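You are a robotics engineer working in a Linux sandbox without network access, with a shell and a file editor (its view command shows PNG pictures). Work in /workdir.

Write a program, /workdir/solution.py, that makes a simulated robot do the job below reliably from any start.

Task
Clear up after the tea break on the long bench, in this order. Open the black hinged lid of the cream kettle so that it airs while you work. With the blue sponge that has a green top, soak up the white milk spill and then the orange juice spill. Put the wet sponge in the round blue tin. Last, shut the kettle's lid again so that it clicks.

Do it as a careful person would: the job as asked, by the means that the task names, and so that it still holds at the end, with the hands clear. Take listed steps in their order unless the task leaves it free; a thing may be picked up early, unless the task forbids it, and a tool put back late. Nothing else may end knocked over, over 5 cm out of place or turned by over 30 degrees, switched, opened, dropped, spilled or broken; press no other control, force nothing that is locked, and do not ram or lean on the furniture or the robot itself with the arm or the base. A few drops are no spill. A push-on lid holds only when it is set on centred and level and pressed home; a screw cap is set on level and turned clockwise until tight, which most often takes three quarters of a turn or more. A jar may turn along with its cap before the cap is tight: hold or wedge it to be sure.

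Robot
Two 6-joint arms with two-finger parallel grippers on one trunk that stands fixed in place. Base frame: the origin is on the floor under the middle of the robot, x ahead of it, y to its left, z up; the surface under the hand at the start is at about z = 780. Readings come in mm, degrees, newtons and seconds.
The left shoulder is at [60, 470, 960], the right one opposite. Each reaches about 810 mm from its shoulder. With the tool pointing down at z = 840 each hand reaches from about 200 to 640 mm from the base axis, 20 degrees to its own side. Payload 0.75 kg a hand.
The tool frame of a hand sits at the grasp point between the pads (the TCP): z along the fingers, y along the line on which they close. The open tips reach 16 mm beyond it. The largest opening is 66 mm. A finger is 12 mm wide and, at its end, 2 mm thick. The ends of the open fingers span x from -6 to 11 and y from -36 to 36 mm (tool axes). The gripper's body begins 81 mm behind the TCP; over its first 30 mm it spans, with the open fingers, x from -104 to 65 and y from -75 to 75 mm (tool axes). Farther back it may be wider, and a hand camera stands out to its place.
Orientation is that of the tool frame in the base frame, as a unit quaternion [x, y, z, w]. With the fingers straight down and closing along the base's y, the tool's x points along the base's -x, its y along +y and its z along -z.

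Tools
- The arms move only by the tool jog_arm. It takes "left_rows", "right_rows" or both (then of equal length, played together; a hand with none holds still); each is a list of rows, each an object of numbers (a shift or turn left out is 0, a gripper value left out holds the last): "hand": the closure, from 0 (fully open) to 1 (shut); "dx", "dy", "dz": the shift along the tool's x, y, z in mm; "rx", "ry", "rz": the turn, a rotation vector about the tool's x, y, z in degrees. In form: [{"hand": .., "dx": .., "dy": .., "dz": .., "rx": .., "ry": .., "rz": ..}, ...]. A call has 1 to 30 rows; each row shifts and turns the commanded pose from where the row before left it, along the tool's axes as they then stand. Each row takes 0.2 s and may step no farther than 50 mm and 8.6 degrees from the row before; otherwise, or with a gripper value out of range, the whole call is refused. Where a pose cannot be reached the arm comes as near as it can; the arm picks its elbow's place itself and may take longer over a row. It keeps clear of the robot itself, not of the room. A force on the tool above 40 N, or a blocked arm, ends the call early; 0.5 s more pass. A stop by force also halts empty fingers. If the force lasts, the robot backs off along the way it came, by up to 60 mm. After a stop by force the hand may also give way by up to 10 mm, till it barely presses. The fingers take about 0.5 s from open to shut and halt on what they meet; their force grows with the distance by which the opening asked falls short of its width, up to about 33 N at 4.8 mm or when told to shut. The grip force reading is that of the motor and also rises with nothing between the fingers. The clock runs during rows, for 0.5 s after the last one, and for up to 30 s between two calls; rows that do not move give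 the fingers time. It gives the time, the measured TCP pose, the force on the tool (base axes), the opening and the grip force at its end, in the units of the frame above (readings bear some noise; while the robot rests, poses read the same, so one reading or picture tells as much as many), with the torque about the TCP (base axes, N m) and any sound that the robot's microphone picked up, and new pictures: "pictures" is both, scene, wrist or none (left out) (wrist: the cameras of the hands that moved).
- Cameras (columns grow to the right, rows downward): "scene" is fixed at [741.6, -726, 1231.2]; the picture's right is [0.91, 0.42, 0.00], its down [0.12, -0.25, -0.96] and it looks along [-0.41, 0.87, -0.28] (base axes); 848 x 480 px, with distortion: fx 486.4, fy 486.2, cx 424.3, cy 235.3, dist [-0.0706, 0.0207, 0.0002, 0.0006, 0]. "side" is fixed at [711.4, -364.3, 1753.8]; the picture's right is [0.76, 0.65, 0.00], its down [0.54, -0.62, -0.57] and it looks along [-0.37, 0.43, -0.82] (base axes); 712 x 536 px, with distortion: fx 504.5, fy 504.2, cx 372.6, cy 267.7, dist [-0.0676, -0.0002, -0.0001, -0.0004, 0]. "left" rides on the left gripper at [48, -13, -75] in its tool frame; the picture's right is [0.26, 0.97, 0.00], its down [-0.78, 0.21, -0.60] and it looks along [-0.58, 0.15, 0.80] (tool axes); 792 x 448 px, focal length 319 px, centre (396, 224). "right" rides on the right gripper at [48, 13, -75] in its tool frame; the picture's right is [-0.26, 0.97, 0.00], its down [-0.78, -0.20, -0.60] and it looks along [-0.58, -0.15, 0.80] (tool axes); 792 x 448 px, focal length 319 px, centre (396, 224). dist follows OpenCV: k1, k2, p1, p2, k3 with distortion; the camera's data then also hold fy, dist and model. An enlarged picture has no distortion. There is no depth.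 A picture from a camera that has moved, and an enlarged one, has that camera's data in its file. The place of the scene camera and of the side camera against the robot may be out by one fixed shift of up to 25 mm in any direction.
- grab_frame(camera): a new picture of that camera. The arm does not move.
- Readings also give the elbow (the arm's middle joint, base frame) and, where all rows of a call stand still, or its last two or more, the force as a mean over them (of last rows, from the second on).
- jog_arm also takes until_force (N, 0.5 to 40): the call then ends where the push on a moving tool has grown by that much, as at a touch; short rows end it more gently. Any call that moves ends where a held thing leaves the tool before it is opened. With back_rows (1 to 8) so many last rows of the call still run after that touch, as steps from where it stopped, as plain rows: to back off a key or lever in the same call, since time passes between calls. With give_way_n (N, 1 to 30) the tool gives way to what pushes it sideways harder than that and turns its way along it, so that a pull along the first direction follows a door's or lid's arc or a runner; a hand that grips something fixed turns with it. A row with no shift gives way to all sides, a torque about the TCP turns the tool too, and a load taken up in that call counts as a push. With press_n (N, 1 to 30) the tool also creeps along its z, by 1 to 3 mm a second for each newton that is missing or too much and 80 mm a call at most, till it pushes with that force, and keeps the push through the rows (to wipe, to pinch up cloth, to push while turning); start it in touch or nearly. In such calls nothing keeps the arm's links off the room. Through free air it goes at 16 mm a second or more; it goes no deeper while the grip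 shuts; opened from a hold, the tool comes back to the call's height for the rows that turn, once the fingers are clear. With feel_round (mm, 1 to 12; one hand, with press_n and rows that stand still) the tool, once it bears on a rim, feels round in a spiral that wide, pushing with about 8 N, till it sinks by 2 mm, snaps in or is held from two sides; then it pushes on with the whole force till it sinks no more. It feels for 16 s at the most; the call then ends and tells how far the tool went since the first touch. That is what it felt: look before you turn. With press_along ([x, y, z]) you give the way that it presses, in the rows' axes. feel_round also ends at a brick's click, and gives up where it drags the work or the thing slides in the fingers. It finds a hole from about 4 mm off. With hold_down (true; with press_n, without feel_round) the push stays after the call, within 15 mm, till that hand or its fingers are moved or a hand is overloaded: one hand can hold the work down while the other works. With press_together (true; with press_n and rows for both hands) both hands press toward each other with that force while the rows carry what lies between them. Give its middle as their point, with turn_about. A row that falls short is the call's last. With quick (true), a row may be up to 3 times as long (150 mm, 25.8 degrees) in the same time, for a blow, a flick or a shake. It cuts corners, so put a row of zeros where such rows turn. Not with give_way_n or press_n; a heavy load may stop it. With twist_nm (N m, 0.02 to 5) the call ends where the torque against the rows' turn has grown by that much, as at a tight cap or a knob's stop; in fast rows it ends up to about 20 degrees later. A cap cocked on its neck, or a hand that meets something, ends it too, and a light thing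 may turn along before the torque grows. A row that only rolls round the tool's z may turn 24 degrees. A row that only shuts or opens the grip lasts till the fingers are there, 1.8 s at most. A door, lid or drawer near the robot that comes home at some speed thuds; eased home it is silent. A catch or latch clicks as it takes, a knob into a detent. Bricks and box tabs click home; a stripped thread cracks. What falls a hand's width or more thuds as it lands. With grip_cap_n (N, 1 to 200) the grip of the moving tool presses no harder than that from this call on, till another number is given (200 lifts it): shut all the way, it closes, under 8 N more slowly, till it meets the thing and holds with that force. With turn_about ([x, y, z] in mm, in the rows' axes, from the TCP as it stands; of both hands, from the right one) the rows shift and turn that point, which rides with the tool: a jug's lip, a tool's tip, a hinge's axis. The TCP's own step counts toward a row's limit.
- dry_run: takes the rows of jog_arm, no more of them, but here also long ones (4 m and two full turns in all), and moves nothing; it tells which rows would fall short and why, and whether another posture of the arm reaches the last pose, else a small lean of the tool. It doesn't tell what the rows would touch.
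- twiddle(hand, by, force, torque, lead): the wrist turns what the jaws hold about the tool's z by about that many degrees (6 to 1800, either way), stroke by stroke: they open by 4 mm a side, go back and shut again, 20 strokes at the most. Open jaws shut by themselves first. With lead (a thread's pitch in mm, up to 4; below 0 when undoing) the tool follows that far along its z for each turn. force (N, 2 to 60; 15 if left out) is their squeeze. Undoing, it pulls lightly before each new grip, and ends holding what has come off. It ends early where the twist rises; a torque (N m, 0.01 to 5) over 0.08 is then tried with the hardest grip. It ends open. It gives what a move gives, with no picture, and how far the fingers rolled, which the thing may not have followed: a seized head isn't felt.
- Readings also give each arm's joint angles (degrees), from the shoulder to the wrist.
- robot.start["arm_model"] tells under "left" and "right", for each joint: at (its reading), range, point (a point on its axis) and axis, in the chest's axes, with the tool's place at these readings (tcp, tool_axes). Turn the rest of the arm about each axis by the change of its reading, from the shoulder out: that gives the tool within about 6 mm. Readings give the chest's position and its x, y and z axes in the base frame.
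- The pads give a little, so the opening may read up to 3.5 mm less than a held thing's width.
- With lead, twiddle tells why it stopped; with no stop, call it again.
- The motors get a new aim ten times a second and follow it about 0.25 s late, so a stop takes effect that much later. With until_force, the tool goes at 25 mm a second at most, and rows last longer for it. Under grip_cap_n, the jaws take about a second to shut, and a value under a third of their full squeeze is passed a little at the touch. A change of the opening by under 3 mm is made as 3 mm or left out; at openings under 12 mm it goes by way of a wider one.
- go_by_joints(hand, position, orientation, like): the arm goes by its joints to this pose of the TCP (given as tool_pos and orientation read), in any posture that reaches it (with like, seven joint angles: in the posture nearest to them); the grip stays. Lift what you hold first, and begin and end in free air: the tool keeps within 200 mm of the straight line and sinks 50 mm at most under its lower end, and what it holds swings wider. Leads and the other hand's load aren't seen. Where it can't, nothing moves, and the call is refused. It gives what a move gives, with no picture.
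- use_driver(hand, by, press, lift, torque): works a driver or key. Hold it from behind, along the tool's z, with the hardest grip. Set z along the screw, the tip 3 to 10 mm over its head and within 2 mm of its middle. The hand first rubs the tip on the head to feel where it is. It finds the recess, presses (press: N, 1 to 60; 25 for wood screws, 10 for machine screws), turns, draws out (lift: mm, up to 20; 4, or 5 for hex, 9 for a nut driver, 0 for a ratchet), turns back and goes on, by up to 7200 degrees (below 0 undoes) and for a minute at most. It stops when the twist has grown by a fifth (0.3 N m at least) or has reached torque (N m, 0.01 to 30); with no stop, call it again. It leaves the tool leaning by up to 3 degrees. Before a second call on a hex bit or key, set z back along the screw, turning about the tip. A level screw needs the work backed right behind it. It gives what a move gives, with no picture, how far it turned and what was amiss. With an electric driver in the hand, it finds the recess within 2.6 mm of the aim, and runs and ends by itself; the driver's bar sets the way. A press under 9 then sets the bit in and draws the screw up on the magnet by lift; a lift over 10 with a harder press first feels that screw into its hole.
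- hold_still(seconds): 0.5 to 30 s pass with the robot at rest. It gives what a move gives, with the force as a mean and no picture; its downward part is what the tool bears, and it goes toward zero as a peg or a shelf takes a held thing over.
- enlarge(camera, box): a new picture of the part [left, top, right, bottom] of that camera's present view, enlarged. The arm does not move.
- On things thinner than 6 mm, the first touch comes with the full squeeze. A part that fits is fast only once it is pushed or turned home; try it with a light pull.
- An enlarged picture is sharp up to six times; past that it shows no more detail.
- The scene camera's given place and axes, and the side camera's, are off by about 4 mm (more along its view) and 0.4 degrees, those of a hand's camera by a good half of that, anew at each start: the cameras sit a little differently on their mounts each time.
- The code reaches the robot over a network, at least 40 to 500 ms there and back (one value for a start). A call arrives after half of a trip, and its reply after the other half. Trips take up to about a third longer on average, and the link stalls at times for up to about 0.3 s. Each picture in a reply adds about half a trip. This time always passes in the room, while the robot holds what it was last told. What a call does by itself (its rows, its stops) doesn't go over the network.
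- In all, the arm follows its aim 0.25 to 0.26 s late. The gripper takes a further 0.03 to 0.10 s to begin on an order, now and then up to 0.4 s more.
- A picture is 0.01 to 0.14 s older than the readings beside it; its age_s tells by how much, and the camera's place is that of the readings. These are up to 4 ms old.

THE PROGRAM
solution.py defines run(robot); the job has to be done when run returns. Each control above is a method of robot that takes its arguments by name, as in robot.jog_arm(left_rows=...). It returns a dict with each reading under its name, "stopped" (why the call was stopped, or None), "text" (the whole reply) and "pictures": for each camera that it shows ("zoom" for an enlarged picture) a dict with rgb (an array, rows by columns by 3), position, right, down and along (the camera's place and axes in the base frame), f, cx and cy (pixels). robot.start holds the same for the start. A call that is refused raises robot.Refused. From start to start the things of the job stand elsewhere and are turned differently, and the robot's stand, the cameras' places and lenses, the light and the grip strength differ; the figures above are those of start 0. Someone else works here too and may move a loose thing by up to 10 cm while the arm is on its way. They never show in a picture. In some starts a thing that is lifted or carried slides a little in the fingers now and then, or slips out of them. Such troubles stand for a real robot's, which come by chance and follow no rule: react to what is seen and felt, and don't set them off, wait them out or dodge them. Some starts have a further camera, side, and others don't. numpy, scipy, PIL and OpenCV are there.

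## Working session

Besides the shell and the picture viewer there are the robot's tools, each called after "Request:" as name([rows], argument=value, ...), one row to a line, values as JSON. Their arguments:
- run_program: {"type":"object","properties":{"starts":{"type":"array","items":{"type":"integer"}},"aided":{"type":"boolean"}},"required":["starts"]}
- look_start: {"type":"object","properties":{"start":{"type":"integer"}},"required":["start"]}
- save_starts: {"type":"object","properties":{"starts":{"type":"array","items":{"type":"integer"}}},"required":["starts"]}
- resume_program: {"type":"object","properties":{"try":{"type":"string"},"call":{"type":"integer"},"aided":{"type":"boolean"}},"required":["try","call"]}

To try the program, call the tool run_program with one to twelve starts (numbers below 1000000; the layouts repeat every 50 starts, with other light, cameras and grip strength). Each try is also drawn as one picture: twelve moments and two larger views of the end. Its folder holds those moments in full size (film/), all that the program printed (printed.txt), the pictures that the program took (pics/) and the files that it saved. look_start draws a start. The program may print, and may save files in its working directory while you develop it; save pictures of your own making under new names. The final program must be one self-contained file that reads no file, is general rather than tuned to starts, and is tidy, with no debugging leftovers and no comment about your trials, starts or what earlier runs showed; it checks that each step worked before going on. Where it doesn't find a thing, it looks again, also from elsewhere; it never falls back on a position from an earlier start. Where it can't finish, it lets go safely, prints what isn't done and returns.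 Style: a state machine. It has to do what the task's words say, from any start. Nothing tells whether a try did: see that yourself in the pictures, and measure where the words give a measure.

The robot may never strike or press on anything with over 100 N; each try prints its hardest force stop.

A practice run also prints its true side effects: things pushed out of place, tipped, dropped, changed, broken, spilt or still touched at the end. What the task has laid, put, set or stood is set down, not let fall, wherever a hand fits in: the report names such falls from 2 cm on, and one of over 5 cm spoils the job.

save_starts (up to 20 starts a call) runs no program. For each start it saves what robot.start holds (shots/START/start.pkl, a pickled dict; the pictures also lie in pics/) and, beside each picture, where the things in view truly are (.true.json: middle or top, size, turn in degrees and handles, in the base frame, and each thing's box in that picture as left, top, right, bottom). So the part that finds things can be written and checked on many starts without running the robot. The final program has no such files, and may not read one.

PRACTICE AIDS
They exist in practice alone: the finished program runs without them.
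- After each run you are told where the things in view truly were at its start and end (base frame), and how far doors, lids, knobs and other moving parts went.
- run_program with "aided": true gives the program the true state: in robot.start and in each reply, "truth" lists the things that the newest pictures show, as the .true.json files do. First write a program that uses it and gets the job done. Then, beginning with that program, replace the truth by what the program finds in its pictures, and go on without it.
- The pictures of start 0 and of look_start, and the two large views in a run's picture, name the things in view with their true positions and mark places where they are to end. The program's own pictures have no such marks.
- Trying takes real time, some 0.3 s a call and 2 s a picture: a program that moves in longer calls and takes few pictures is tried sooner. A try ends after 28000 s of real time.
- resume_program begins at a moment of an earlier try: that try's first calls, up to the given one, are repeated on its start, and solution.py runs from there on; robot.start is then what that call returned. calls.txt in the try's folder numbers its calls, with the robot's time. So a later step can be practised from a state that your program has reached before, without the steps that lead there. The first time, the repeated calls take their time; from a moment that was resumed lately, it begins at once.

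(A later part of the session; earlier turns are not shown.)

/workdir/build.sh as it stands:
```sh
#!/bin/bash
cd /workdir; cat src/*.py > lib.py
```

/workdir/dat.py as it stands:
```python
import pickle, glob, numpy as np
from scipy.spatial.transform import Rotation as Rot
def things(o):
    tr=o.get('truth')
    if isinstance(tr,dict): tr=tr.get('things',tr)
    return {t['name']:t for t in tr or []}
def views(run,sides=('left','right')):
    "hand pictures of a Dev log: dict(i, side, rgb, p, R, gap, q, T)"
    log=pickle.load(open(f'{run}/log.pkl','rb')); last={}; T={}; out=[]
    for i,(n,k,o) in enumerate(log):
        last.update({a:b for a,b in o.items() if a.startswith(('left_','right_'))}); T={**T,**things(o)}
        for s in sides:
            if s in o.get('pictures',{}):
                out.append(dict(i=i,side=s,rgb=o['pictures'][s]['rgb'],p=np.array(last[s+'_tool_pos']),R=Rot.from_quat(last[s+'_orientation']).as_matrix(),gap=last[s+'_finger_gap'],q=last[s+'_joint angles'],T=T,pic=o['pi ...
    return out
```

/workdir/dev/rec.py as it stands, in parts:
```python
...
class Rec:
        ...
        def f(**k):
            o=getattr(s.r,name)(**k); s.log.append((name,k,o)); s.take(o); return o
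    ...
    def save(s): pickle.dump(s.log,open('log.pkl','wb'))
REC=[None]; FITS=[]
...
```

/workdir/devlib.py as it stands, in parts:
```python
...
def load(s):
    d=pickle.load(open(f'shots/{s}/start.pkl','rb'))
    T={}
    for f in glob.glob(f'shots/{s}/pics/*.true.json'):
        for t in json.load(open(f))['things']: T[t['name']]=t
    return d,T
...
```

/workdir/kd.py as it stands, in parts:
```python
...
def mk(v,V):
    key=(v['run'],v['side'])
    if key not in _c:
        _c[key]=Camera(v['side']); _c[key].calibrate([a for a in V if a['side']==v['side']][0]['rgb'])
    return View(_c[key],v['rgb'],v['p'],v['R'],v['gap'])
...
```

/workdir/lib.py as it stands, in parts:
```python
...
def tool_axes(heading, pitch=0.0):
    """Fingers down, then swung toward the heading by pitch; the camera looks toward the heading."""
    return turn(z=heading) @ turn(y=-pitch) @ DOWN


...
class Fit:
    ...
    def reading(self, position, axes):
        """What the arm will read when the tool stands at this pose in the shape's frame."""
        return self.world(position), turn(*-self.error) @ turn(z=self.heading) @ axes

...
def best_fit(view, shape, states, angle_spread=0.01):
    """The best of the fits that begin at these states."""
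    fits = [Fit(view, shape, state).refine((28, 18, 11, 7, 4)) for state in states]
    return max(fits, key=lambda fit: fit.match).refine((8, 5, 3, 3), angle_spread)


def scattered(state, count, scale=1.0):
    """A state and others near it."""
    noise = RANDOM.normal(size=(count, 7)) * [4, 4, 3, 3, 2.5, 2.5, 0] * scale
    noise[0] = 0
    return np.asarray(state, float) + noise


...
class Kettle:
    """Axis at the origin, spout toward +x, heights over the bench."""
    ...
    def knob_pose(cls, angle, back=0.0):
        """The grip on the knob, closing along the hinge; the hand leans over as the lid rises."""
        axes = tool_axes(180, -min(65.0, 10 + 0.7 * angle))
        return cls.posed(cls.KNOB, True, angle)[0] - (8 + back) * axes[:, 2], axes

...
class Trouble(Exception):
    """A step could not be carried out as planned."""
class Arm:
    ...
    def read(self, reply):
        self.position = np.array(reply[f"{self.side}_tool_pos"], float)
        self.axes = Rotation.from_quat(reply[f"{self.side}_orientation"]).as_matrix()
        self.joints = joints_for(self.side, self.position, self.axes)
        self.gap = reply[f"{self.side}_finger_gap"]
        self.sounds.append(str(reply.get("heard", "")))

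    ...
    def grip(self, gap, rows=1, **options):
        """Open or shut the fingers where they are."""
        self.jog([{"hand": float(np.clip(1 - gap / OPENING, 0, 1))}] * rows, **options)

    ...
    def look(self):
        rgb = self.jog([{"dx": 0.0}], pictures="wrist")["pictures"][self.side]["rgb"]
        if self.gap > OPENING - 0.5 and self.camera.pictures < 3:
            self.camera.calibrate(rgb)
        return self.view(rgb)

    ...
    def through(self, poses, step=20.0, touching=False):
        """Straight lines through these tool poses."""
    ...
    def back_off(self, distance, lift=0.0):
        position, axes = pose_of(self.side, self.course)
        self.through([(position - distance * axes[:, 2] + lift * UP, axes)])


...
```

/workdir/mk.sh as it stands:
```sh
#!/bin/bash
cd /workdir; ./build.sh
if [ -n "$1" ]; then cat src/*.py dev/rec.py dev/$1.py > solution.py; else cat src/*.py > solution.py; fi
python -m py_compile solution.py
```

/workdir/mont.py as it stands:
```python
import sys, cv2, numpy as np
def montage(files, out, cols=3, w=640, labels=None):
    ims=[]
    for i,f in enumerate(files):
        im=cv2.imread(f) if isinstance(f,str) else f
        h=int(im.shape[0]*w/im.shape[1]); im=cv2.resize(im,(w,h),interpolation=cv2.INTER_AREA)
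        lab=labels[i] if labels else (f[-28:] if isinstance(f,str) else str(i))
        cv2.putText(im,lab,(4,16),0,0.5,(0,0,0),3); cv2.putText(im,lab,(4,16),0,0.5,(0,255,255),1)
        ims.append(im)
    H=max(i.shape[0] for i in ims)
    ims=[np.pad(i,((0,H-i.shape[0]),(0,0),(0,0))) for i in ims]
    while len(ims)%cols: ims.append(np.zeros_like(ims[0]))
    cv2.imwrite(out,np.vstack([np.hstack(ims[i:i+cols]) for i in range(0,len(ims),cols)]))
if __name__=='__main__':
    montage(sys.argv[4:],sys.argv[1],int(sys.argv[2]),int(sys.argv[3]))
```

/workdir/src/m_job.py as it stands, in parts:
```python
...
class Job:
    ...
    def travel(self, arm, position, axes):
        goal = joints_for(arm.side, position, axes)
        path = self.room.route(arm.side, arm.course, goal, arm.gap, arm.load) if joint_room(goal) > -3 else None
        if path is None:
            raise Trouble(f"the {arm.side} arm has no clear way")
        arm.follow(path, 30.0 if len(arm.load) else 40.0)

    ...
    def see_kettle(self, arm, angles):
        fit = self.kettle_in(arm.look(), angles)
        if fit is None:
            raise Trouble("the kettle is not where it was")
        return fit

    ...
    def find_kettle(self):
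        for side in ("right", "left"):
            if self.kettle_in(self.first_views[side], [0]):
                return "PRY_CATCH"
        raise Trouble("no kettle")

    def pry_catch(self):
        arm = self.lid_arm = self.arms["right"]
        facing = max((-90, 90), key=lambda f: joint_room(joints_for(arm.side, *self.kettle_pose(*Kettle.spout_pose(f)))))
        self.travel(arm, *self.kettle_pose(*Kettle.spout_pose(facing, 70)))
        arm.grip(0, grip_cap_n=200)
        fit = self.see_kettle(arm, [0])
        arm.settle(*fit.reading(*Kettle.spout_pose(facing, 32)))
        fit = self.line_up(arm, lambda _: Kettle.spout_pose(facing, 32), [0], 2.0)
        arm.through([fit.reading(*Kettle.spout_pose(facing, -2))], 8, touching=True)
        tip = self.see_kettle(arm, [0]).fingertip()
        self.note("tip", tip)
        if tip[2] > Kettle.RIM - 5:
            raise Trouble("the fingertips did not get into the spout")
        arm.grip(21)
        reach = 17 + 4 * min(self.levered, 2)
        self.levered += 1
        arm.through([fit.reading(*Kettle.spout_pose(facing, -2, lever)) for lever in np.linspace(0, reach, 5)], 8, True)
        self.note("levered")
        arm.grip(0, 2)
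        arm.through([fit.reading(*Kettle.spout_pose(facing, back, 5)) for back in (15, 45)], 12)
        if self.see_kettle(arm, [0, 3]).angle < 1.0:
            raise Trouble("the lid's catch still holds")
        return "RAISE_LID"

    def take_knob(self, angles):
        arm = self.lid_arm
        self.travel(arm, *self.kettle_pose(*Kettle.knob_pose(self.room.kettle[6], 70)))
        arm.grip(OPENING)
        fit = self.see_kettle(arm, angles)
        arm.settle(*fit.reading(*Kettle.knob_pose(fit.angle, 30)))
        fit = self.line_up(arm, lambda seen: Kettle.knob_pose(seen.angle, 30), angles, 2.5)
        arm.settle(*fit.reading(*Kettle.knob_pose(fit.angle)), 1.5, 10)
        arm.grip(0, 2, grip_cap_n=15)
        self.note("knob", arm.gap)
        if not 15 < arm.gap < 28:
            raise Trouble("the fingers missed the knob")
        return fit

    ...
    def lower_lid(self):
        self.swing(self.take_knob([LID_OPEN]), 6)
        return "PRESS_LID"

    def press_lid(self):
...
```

View /workdir/v/a.png

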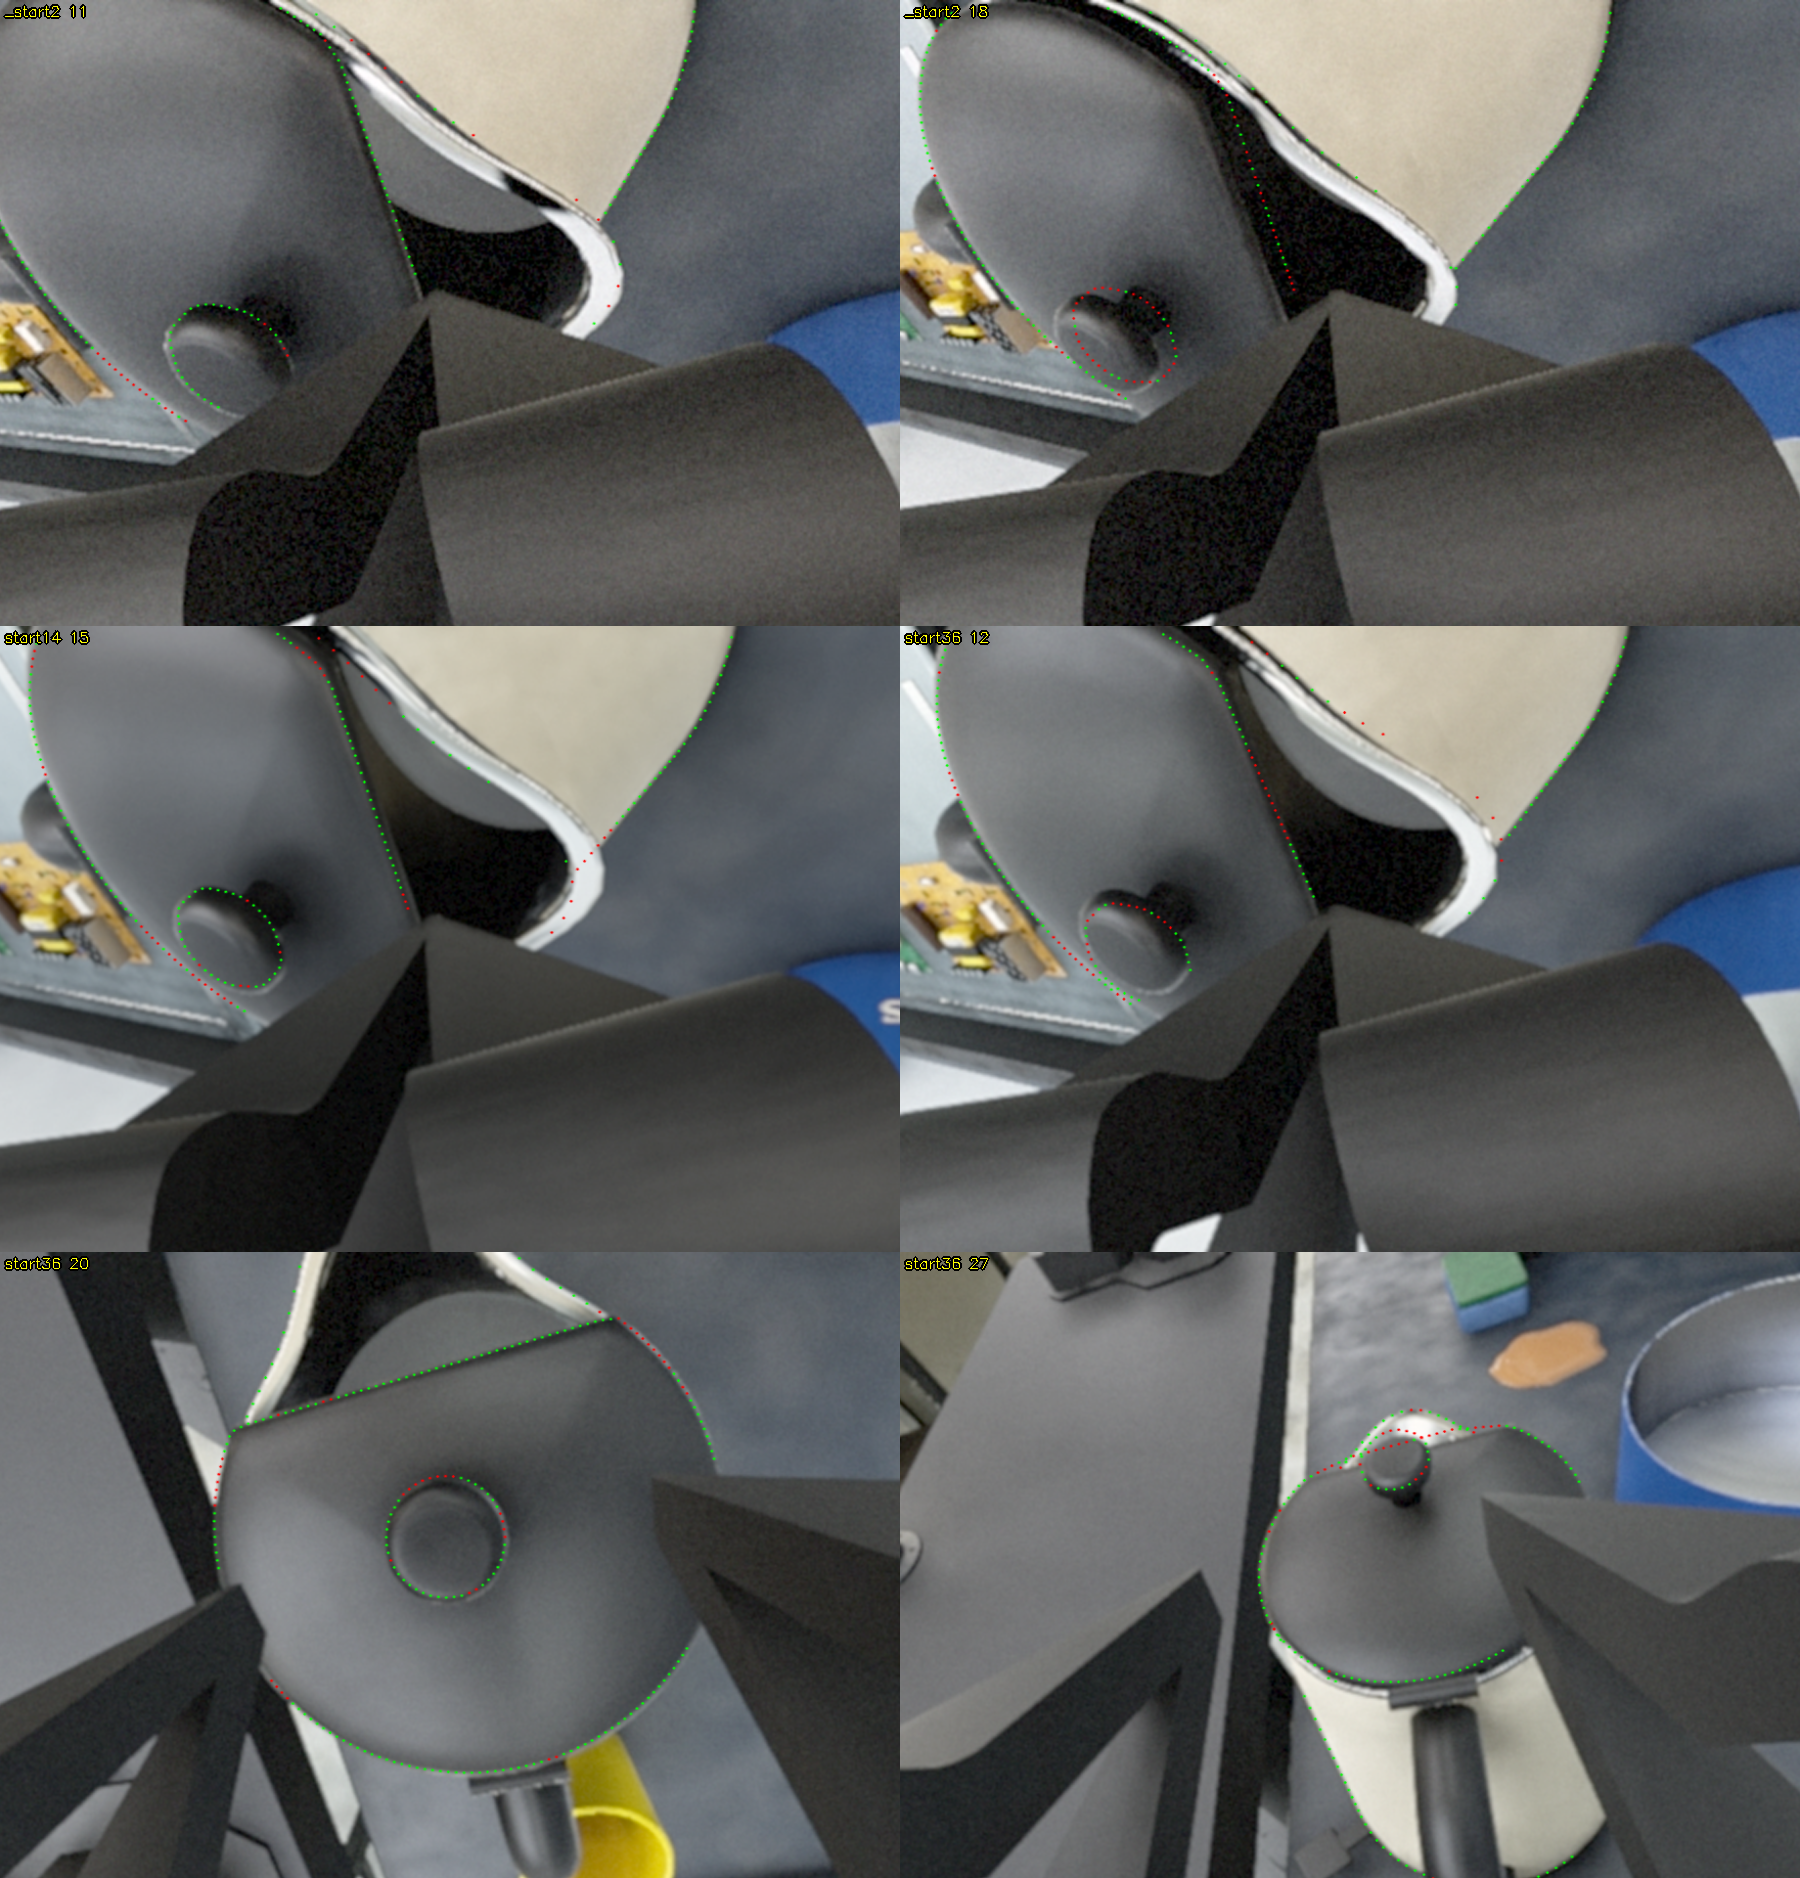

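```bash
cd /workdir && python - <<'E'
s=open('src/m_job.py').read()
s=s.replace('''        if self.see_kettle(arm, [0, 3]).angle < 1.0:
            raise Trouble("the lid's catch still holds")
''','')
s=s.replace('''        self.note("levered")
''','''        arm.look()
        self.note("levered")
''')
s=s.replace("self.room.kettle[6], 70)","angles[0], 70)")
open('src/m_job.py','w').write(s)
E
cat > dev/d1.py <<'E'
def run(robot):
    r=REC[0]=Rec(robot)
    try:
        job=Job(r)
        job.find_kettle(); job.pry_catch()
        R,L=job.arms['right'],job.arms['left']
        fit=job.take_knob([3]); R.look(); a0=3; out=[]
        for a in (15,45,70,77,84,90):
            R.through([fit.reading(*Kettle.knob_pose(b)) for b in np.linspace(a0,a,6)],12,True); R.look(); a0=a
            out.append((a,r.T['kettle lid']['now']))
            if r.T['kettle lid']['now']>80: break
        job.note(out); R.grip(45); R.back_off(40); R.look(); job.room.kettle[6]=80
        K=job.room.kettle[:3]
        R.grip(66)
        job.travel(R,K+[-70,130,370],tool_axes(30,-15)); R.look()
        job.travel(R,K+[-20,200,330],tool_axes(60,-15)); R.look()
        job.travel(R,K+[60,110,370],tool_axes(0,-15)); R.look()
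        job.travel(L,np.array([280,330,1130.]),tool_axes(-30,-15)); L.look()
        job.travel(L,np.array([260,230,1060.]),tool_axes(0,-15)); L.look()
        job.travel(L,np.array([300,470,1150.]),tool_axes(0,0))
        job.lower_lid(); job.press_lid()
    except Trouble as e: job.note('TROUBLE',e)
    finally: r.save()
E
./mk.sh d1
```

```text
(no output)
```

Request:
run_program(starts=[2,14,36,9,30,17], aided=true)

```text
start 2: the program ran to its end; ended at 71 s after 38 calls; force stops 0; side effects: none; picture: runs/013_start2/film.png
truly, at the start (base frame, mm): kettle lid middle [381.0, -303.0, 979.0], turned to -0.0 degrees (shut 0.0, open 82.0); sponge middle [293.0, 196.0, 796.0]; biscuit tin middle [615.0, -114.0, 822.0], turned 87.0 degrees; kettle middle [380.0, -331.0, 878.0], turned -90.0 degrees; kettle switch middle [283.0, -355.0, 802.0], turned to -0.0 degrees (shut 0.0, open 14.0); old television middle [672.0, 590.0, 1272.0], turned -90.0 degrees
truly, at the end (base frame, mm): kettle lid middle [395.0, -372.0, 1036.0], turned to 82.0 degrees (shut 0.0, open 82.0); sponge middle [293.0, 196.0, 796.0]; biscuit tin middle [615.0, -114.0, 822.0], turned 87.0 degrees; kettle middle [391.0, -350.0, 878.0], turned -83.0 degrees; yellow pot middle [401.0, -491.0, 830.0], turned 179.0 degrees; kettle switch middle [299.0, -386.0, 802.0], turned to 0.0 degrees (shut 0.0, open 14.0); old television middle [672.0, 590.0, 1272.0], turned -90.0 degrees
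truly, parts that move: kettle lid turns from 0 (shut) to 82 (open) degrees: -0 at the start, -0 to 82 on the way, 82 at the end; kettle switch turns from 0 (shut) to 14 (open) degrees: -0 at the start, -0 to -0 on the way, 0 at the end
[8] tip [42.9  0.2 186.1] | lid -0.00 [0 0 0] 0
[11] levered | lid 7.40 [0 -6 0] 2
[23] knob 22.90 | lid 2.80 [2 -10  0] 0
[34] [(15, 17.9), (45, 47.8), (70, 70.4), (77, 75.8), (84, 82.0)] | lid 82.00 [11 -19  0] 7
[38] TROUBLE the right arm has no clear way | lid 82.00 [11 -19  0] 7

start 14: the program ran to its end; ended at 87 s after 45 calls; force stops 0; side effects: none; picture: runs/013_start14/film.png
truly, at the start (base frame, mm): kettle lid middle [381.0, -403.0, 979.0], turned to -0.0 degrees (shut 0.0, open 82.0); sponge middle [294.0, 160.0, 796.0]; biscuit tin middle [636.0, -227.0, 822.0], turned -106.0 degrees; old television middle [672.0, 490.0, 1272.0], turned -90.0 degrees; kettle middle [380.0, -431.0, 878.0], turned -90.0 degrees; kettle switch middle [283.0, -455.0, 802.0], turned to -0.0 degrees (shut 0.0, open 14.0)
truly, at the end (base frame, mm): kettle lid middle [383.0, -458.0, 1036.0], turned to 81.9 degrees (shut 0.0, open 82.0); sponge middle [294.0, 160.0, 796.0]; biscuit tin middle [636.0, -227.0, 822.0], turned -106.0 degrees; kettle middle [381.0, -436.0, 878.0], turned -87.0 degrees; old television middle [672.0, 490.0, 1272.0], turned -90.0 degrees; kettle switch middle [287.0, -466.0, 802.0], turned to 0.0 degrees (shut 0.0, open 14.0)
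truly, parts that move: kettle lid turns from 0 (shut) to 82 (open) degrees: -0 at the start, -0 to 82 on the way, 81.9 at the end; kettle switch turns from 0 (shut) to 14 (open) degrees: -0 at the start, -0 to -0 on the way, 0 at the end
[11] tip [43.5 -0.3 185.9] | lid -0.00 [0 0 0] 0
[14] levered | lid 10.20 [0 -2 0] 1
[26] knob 23.20 | lid 2.60 [0 -2 0] 1
[37] [(15, 17.1), (45, 45.8), (70, 70.4), (77, 79.5), (84, 82.0)] | lid 82.00 [3 -6 1] 4
[45] TROUBLE the right arm has no clear way | lid 81.90 [1 -5 0] 3

start 36: the program ran to its end; ended at 68 s after 39 calls; force stops 0; side effects: none; picture: runs/013_start36/film.png
truly, at the start (base frame, mm): kettle lid middle [330.0, -254.0, 979.0], turned to -0.0 degrees (shut 0.0, open 82.0); sponge middle [389.0, 244.0, 796.0]; biscuit tin middle [544.0, -79.0, 822.0], turned -6.0 degrees; kettle middle [330.0, -282.0, 878.0], turned -90.0 degrees; old television middle [623.0, 640.0, 1272.0], turned -90.0 degrees; kettle switch middle [233.0, -306.0, 802.0], turned to -0.0 degrees (shut 0.0, open 14.0); yellow pot middle [350.0, -440.0, 830.0], turned 180.0 degrees
truly, at the end (base frame, mm): kettle lid middle [330.0, -305.0, 1036.0], turned to 81.8 degrees (shut 0.0, open 82.0); sponge middle [389.0, 244.0, 796.0]; biscuit tin middle [544.0, -79.0, 822.0], turned -6.0 degrees; kettle middle [329.0, -284.0, 878.0], turned -88.0 degrees; yellow pot middle [350.0, -440.0, 830.0], turned 180.0 degrees; kettle switch middle [233.0, -311.0, 802.0], turned to 0.0 degrees (shut 0.0, open 14.0); old television middle [623.0, 640.0, 1272.0], turned -90.0 degrees
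truly, parts that move: kettle lid turns from 0 (shut) to 82 (open) degrees: -0 at the start, -0 to 82 on the way, 81.8 at the end; kettle switch turns from 0 (shut) to 14 (open) degrees: -0 at the start, -0 to -0 on the way, 0 at the end
[10] tip [43.2  0.1 186.7] | lid -0.00 [0 0 0] 0
[13] levered | lid 11.90 [-1 -1 0] 1
[22] knob 22.80 | lid 2.60 [-1 -2 0] 2
[35] [(15, 14.6), (45, 42.9), (70, 65.6), (77, 71.4), (84, 78.1), (90, 82.0)] | lid 82.00 [-1 -2 0] 2
[39] TROUBLE the right arm has no clear way | lid 81.80 [-1 -2 0] 2

start 9: the program ran to its end; ended at 80 s after 39 calls; force stops 0; side effects: none; picture: runs/013_start9/film.png
truly, at the start (base frame, mm): kettle lid middle [331.0, -153.0, 979.0], turned to -0.0 degrees (shut 0.0, open 82.0); sponge middle [322.0, 333.0, 796.0]; biscuit tin middle [583.0, -22.0, 822.0], turned -112.0 degrees; kettle middle [330.0, -181.0, 878.0], turned -90.0 degrees; kettle switch middle [233.0, -205.0, 802.0], turned to -0.0 degrees (shut 0.0, open 14.0); yellow pot middle [350.0, -340.0, 830.0], turned -180.0 degrees
truly, at the end (base frame, mm): kettle lid middle [333.0, -211.0, 1036.0], turned to 81.9 degrees (shut 0.0, open 82.0); sponge middle [322.0, 333.0, 796.0]; biscuit tin middle [583.0, -22.0, 822.0], turned -112.0 degrees; kettle middle [331.0, -189.0, 878.0], turned -87.0 degrees; yellow pot middle [350.0, -340.0, 830.0], turned -180.0 degrees; kettle switch middle [236.0, -218.0, 802.0], turned to 0.0 degrees (shut 0.0, open 14.0)
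truly, parts that move: kettle lid turns from 0 (shut) to 82 (open) degrees: -0 at the start, -0 to 82 on the way, 81.9 at the end; kettle switch turns from 0 (shut) to 14 (open) degrees: -0 at the start, -0 to -0 on the way, 0 at the end
[10] tip [43  0 185.9] | lid -0.00 [0 0 0] 0
[13] levered | lid 7.80 [-1 -5 0] 3
[24] knob 23.00 | lid 2.40 [0 -7 0] 2
[35] [(15, 15.5), (45, 46.0), (70, 72.7), (77, 79.0), (84, 82.0)] | lid 82.00 [2 -11  1] 2
[39] TROUBLE the right arm has no clear way | lid 81.90 [1 -8 0] 3

start 30: the program ran to its end; ended at 71 s after 38 calls; force stops 0; side effects: none; picture: runs/013_start30/film.png
truly, at the start (base frame, mm): kettle lid middle [431.0, -353.0, 979.0], turned to -0.0 degrees (shut 0.0, open 82.0); sponge middle [342.0, 218.0, 796.0]; biscuit tin middle [682.0, -306.0, 822.0], turned -171.0 degrees; kettle middle [430.0, -381.0, 878.0], turned -90.0 degrees; kettle switch middle [333.0, -405.0, 802.0], turned to -0.0 degrees (shut 0.0, open 14.0); old television middle [722.0, 540.0, 1272.0], turned -90.0 degrees; yellow pot middle [450.0, -540.0, 830.0], turned -180.0 degrees
truly, at the end (base frame, mm): kettle lid middle [432.0, -409.0, 1036.0], turned to 82.0 degrees (shut 0.0, open 82.0); sponge middle [342.0, 218.0, 796.0]; biscuit tin middle [682.0, -306.0, 822.0], turned -171.0 degrees; kettle middle [431.0, -388.0, 878.0], turned -88.0 degrees; yellow pot middle [450.0, -540.0, 830.0], turned -180.0 degrees; kettle switch middle [335.0, -415.0, 802.0], turned to 0.0 degrees (shut 0.0, open 14.0); old television middle [722.0, 540.0, 1272.0], turned -90.0 degrees
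truly, parts that move: kettle lid turns from 0 (shut) to 82 (open) degrees: -0 at the start, -0 to 82 on the way, 82 at the end; kettle switch turns from 0 (shut) to 14 (open) degrees: -0 at the start, -0 to -0 on the way, 0 at the end
[10] tip [43.1  1.2 186.2] | lid -0.00 [0 0 0] 0
[13] levered | lid 7.70 [0 -4 0] 2
[23] knob 22.40 | lid 2.80 [1 -6 0] 2
[34] [(15, 16.0), (45, 46.0), (70, 70.6), (77, 77.0), (84, 82.0)] | lid 82.00 [1 -7 0] 2
[38] TROUBLE the right arm has no clear way | lid 82.00 [1 -7 0] 2

start 17: the program ran to its end; ended at 71 s after 44 calls; force stops 0; side effects: none; picture: runs/013_start17/film.png
truly, at the start (base frame, mm): kettle lid middle [331.0, -303.0, 979.0], turned to -0.0 degrees (shut 0.0, open 82.0); sponge middle [268.0, 233.0, 796.0]; biscuit tin middle [585.0, -298.0, 822.0], turned 115.0 degrees; old television middle [622.0, 590.0, 1272.0], turned -90.0 degrees; kettle middle [330.0, -331.0, 878.0], turned -90.0 degrees; kettle switch middle [233.0, -355.0, 802.0], turned to -0.0 degrees (shut 0.0, open 14.0); yellow pot middle [350.0, -490.0, 830.0], turned -180.0 degrees
truly, at the end (base frame, mm): kettle lid middle [344.0, -360.0, 1036.0], turned to 82.0 degrees (shut 0.0, open 82.0); sponge middle [268.0, 233.0, 796.0]; biscuit tin middle [585.0, -298.0, 822.0], turned 115.0 degrees; kettle middle [341.0, -338.0, 878.0], turned -85.0 degrees; yellow pot middle [350.0, -490.0, 830.0], turned -180.0 degrees; kettle switch middle [247.0, -371.0, 802.0], turned to 0.0 degrees (shut 0.0, open 14.0); old television middle [622.0, 590.0, 1272.0], turned -90.0 degrees
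truly, parts that move: kettle lid turns from 0 (shut) to 82 (open) degrees: -0 at the start, -0 to 82 on the way, 82 at the end; kettle switch turns from 0 (shut) to 14 (open) degrees: -0 at the start, -0 to -0 on the way, 0 at the end
[12] tip [43.1  1.6 186.1] | lid -0.00 [0 0 0] 0
[15] levered | lid 11.00 [0 -3 0] 2
[31] knob 23.00 | lid 2.70 [0 -3 0] 2
[40] [(15, 17.2), (45, 51.0), (70, 76.2), (77, 82.0)] | lid 82.00 [11 -7 0] 5
[44] TROUBLE the right arm has no clear way | lid 82.00 [11 -7 0] 5
```

```bash
cd /workdir && cat > t3.py <<'E'
from kd import *
import sys
from multiprocessing import Pool
def one(s):
    run=f'runs/013_start{s}'; log=pickle.load(open(run+'/log.pkl','rb')); T={}; out=[]; last=None
    for i,(n,k,o) in enumerate(log):
        T.update(things(o))
        if 'kettle' not in T: continue
        c=np.r_[np.array(T['kettle']['centre']),T['kettle']['yaw'],T['kettle']['tilt']]
        if last is not None and np.abs(c-last).max()>1.5: out.append(f"{i}:{(c-last).astype(int)} g{o['right_finger_gap']:.0f} a{T['kettle lid']['now']:.0f}"); last=c
        if last is None: last=c
    r=f's{s} '+' | '.join(out)+'\n   '
    V=views(run); fits={int(l.split()[0]):np.array(l.split('[')[1].split(']')[0].split(),float) for l in open(run+'/fits.txt')}
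    for v in V:
        a=v['T']['kettle lid']['now']
        if v['side']=='right' and v['gap']<50 and (a>5 or 20<v['gap']):
            w=mk(v,V); st=fits[max(i for i in fits if i<=v['i'])]
            res=[best_fit(w,Kettle,scattered([*st[:6],b],12,1.),3.) for b in ((0,10) if a<12 else (0,15) if a<20 else (a-6,a+6))]
            r+=f"[{a:.0f}: "+' '.join(f"{f.angle:.0f}/{f.match:.2f}" for f in res)+f" n{res[1].count}] "
    return r
if __name__=='__main__':
    for r in Pool(2).map(one,(2,14,36,9,30,17)): print(r)
E
OMP_NUM_THREADS=1 python t3.py; cat > t4.py <<'E'
from kd import *
import sys
run=sys.argv[1]; V=[v for v in views(run) if v['i']>=int(sys.argv[2])][:int(sys.argv[3])]
montage([(255*(v['rgb'][...,::-1]/255)**.7).astype(np.uint8) for v in V],'v/a.png',3,600,[f"{v['i']} {v['side']}" for v in V])
E
python t4.py runs/013_start14 13 16
```

```text
s2 10:[ 0 -6  0  2  0] g21 a8 | 12:[ 2 -4  0 -1  0] g0 a3 | 27:[ 3  0  1 -1  1] g23 a48 | 29:[ 3 -2  0  2  0] g23 a72 | 30:[ 1 -3 -1  2 -1] g22 a70 | 31:[ 2 -4  0  3  0] g23 a76
   [7: 0/0.56 9/0.67 n204] [3: 1/0.84 9/0.81 n171] [18: -0/0.54 18/0.80 n172] [48: 41/0.68 53/0.71 n187] [70: 65/0.73 76/0.69 n187] [76: 68/0.44 81/0.68 n186] [82: 76/0.48 85/0.67 n189] [82: 77/0.71 83/0.71 n228] 
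s14 13:[ 0 -2  0  1  0] g15 a10 | 30:[2 0 1 0 1] g23 a46 | 34:[ 1 -2  0  1  0] g23 a78 | 36:[ 0 -2  0  2  0] g23 a82 | 38:[-2  1 -1 -1 -1] g45 a82
   [10: -0/0.48 10/0.64 n188] [2: 2/0.85 10/0.73 n175] [17: 3/0.54 16/0.72 n175] [46: 41/0.70 51/0.69 n188] [70: 67/0.73 70/0.73 n190] [80: 75/0.71 83/0.70 n198] [82: 77/0.68 85/0.72 n198] [82: 78/0.74 86/0.65 n236] 
s36 14:[-1 -2  0  1  0] g0 a3
   [12: 0/0.44 10/0.54 n195] [3: 1/0.82 10/0.83 n167] [15: -0/0.55 15/0.76 n167] [43: 40/0.70 48/0.72 n174] [66: 61/0.60 68/0.70 n177] [71: 69/0.54 76/0.72 n181] [78: 72/0.44 83/0.73 n186] [82: 78/0.71 86/0.74 n188] [82: 79/0.72 84/0.75 n226] 
s9 12:[-1 -5  0  3  0] g21 a8 | 14:[ 1 -3  0 -1  0] g0 a3 | 34:[ 2 -3  1  1  1] g23 a82 | 36:[-1  3 -1  0 -1] g45 a82
   [8: 0/0.53 10/0.64 n208] [2: 2/0.82 10/0.83 n176] [16: 2/0.56 15/0.82 n178] [46: 42/0.73 49/0.80 n192] [73: 67/0.73 76/0.56 n205] [79: 74/0.73 82/0.62 n201] [82: 77/0.72 87/0.60 n202] [82: 79/0.75 86/0.65 n243] 
s30 12:[ 0 -4  0  2  0] g21 a8 | 14:[ 0 -2  0  0  0] g0 a3
   [8: 1/0.57 10/0.62 n209] [3: 2/0.83 11/0.75 n173] [16: 2/0.54 16/0.82 n175] [46: 41/0.65 51/0.75 n188] [71: 66/0.39 77/0.65 n188] [77: 71/0.72 83/0.64 n194] [82: 78/0.59 85/0.71 n195] [82: 77/0.69 83/0.77 n243] 
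s17 14:[ 0 -3  0  2  0] g16 a11 | 35:[ 5  2  1 -1  1] g23 a51 | 37:[ 6 -4 -1  3 -1] g23 a76 | 39:[ 0 -2  0  1  0] g22 a82
   [11: -0/0.44 10/0.67 n195] [3: 1/0.80 9/0.79 n174] [17: 0/0.54 16/0.79 n178] [51: 44/0.73 57/0.56 n206] [76: 70/0.75 80/0.53 n193] [82: 75/0.46 87/0.49 n187] [82: 76/0.70 83/0.79 n227] 
```

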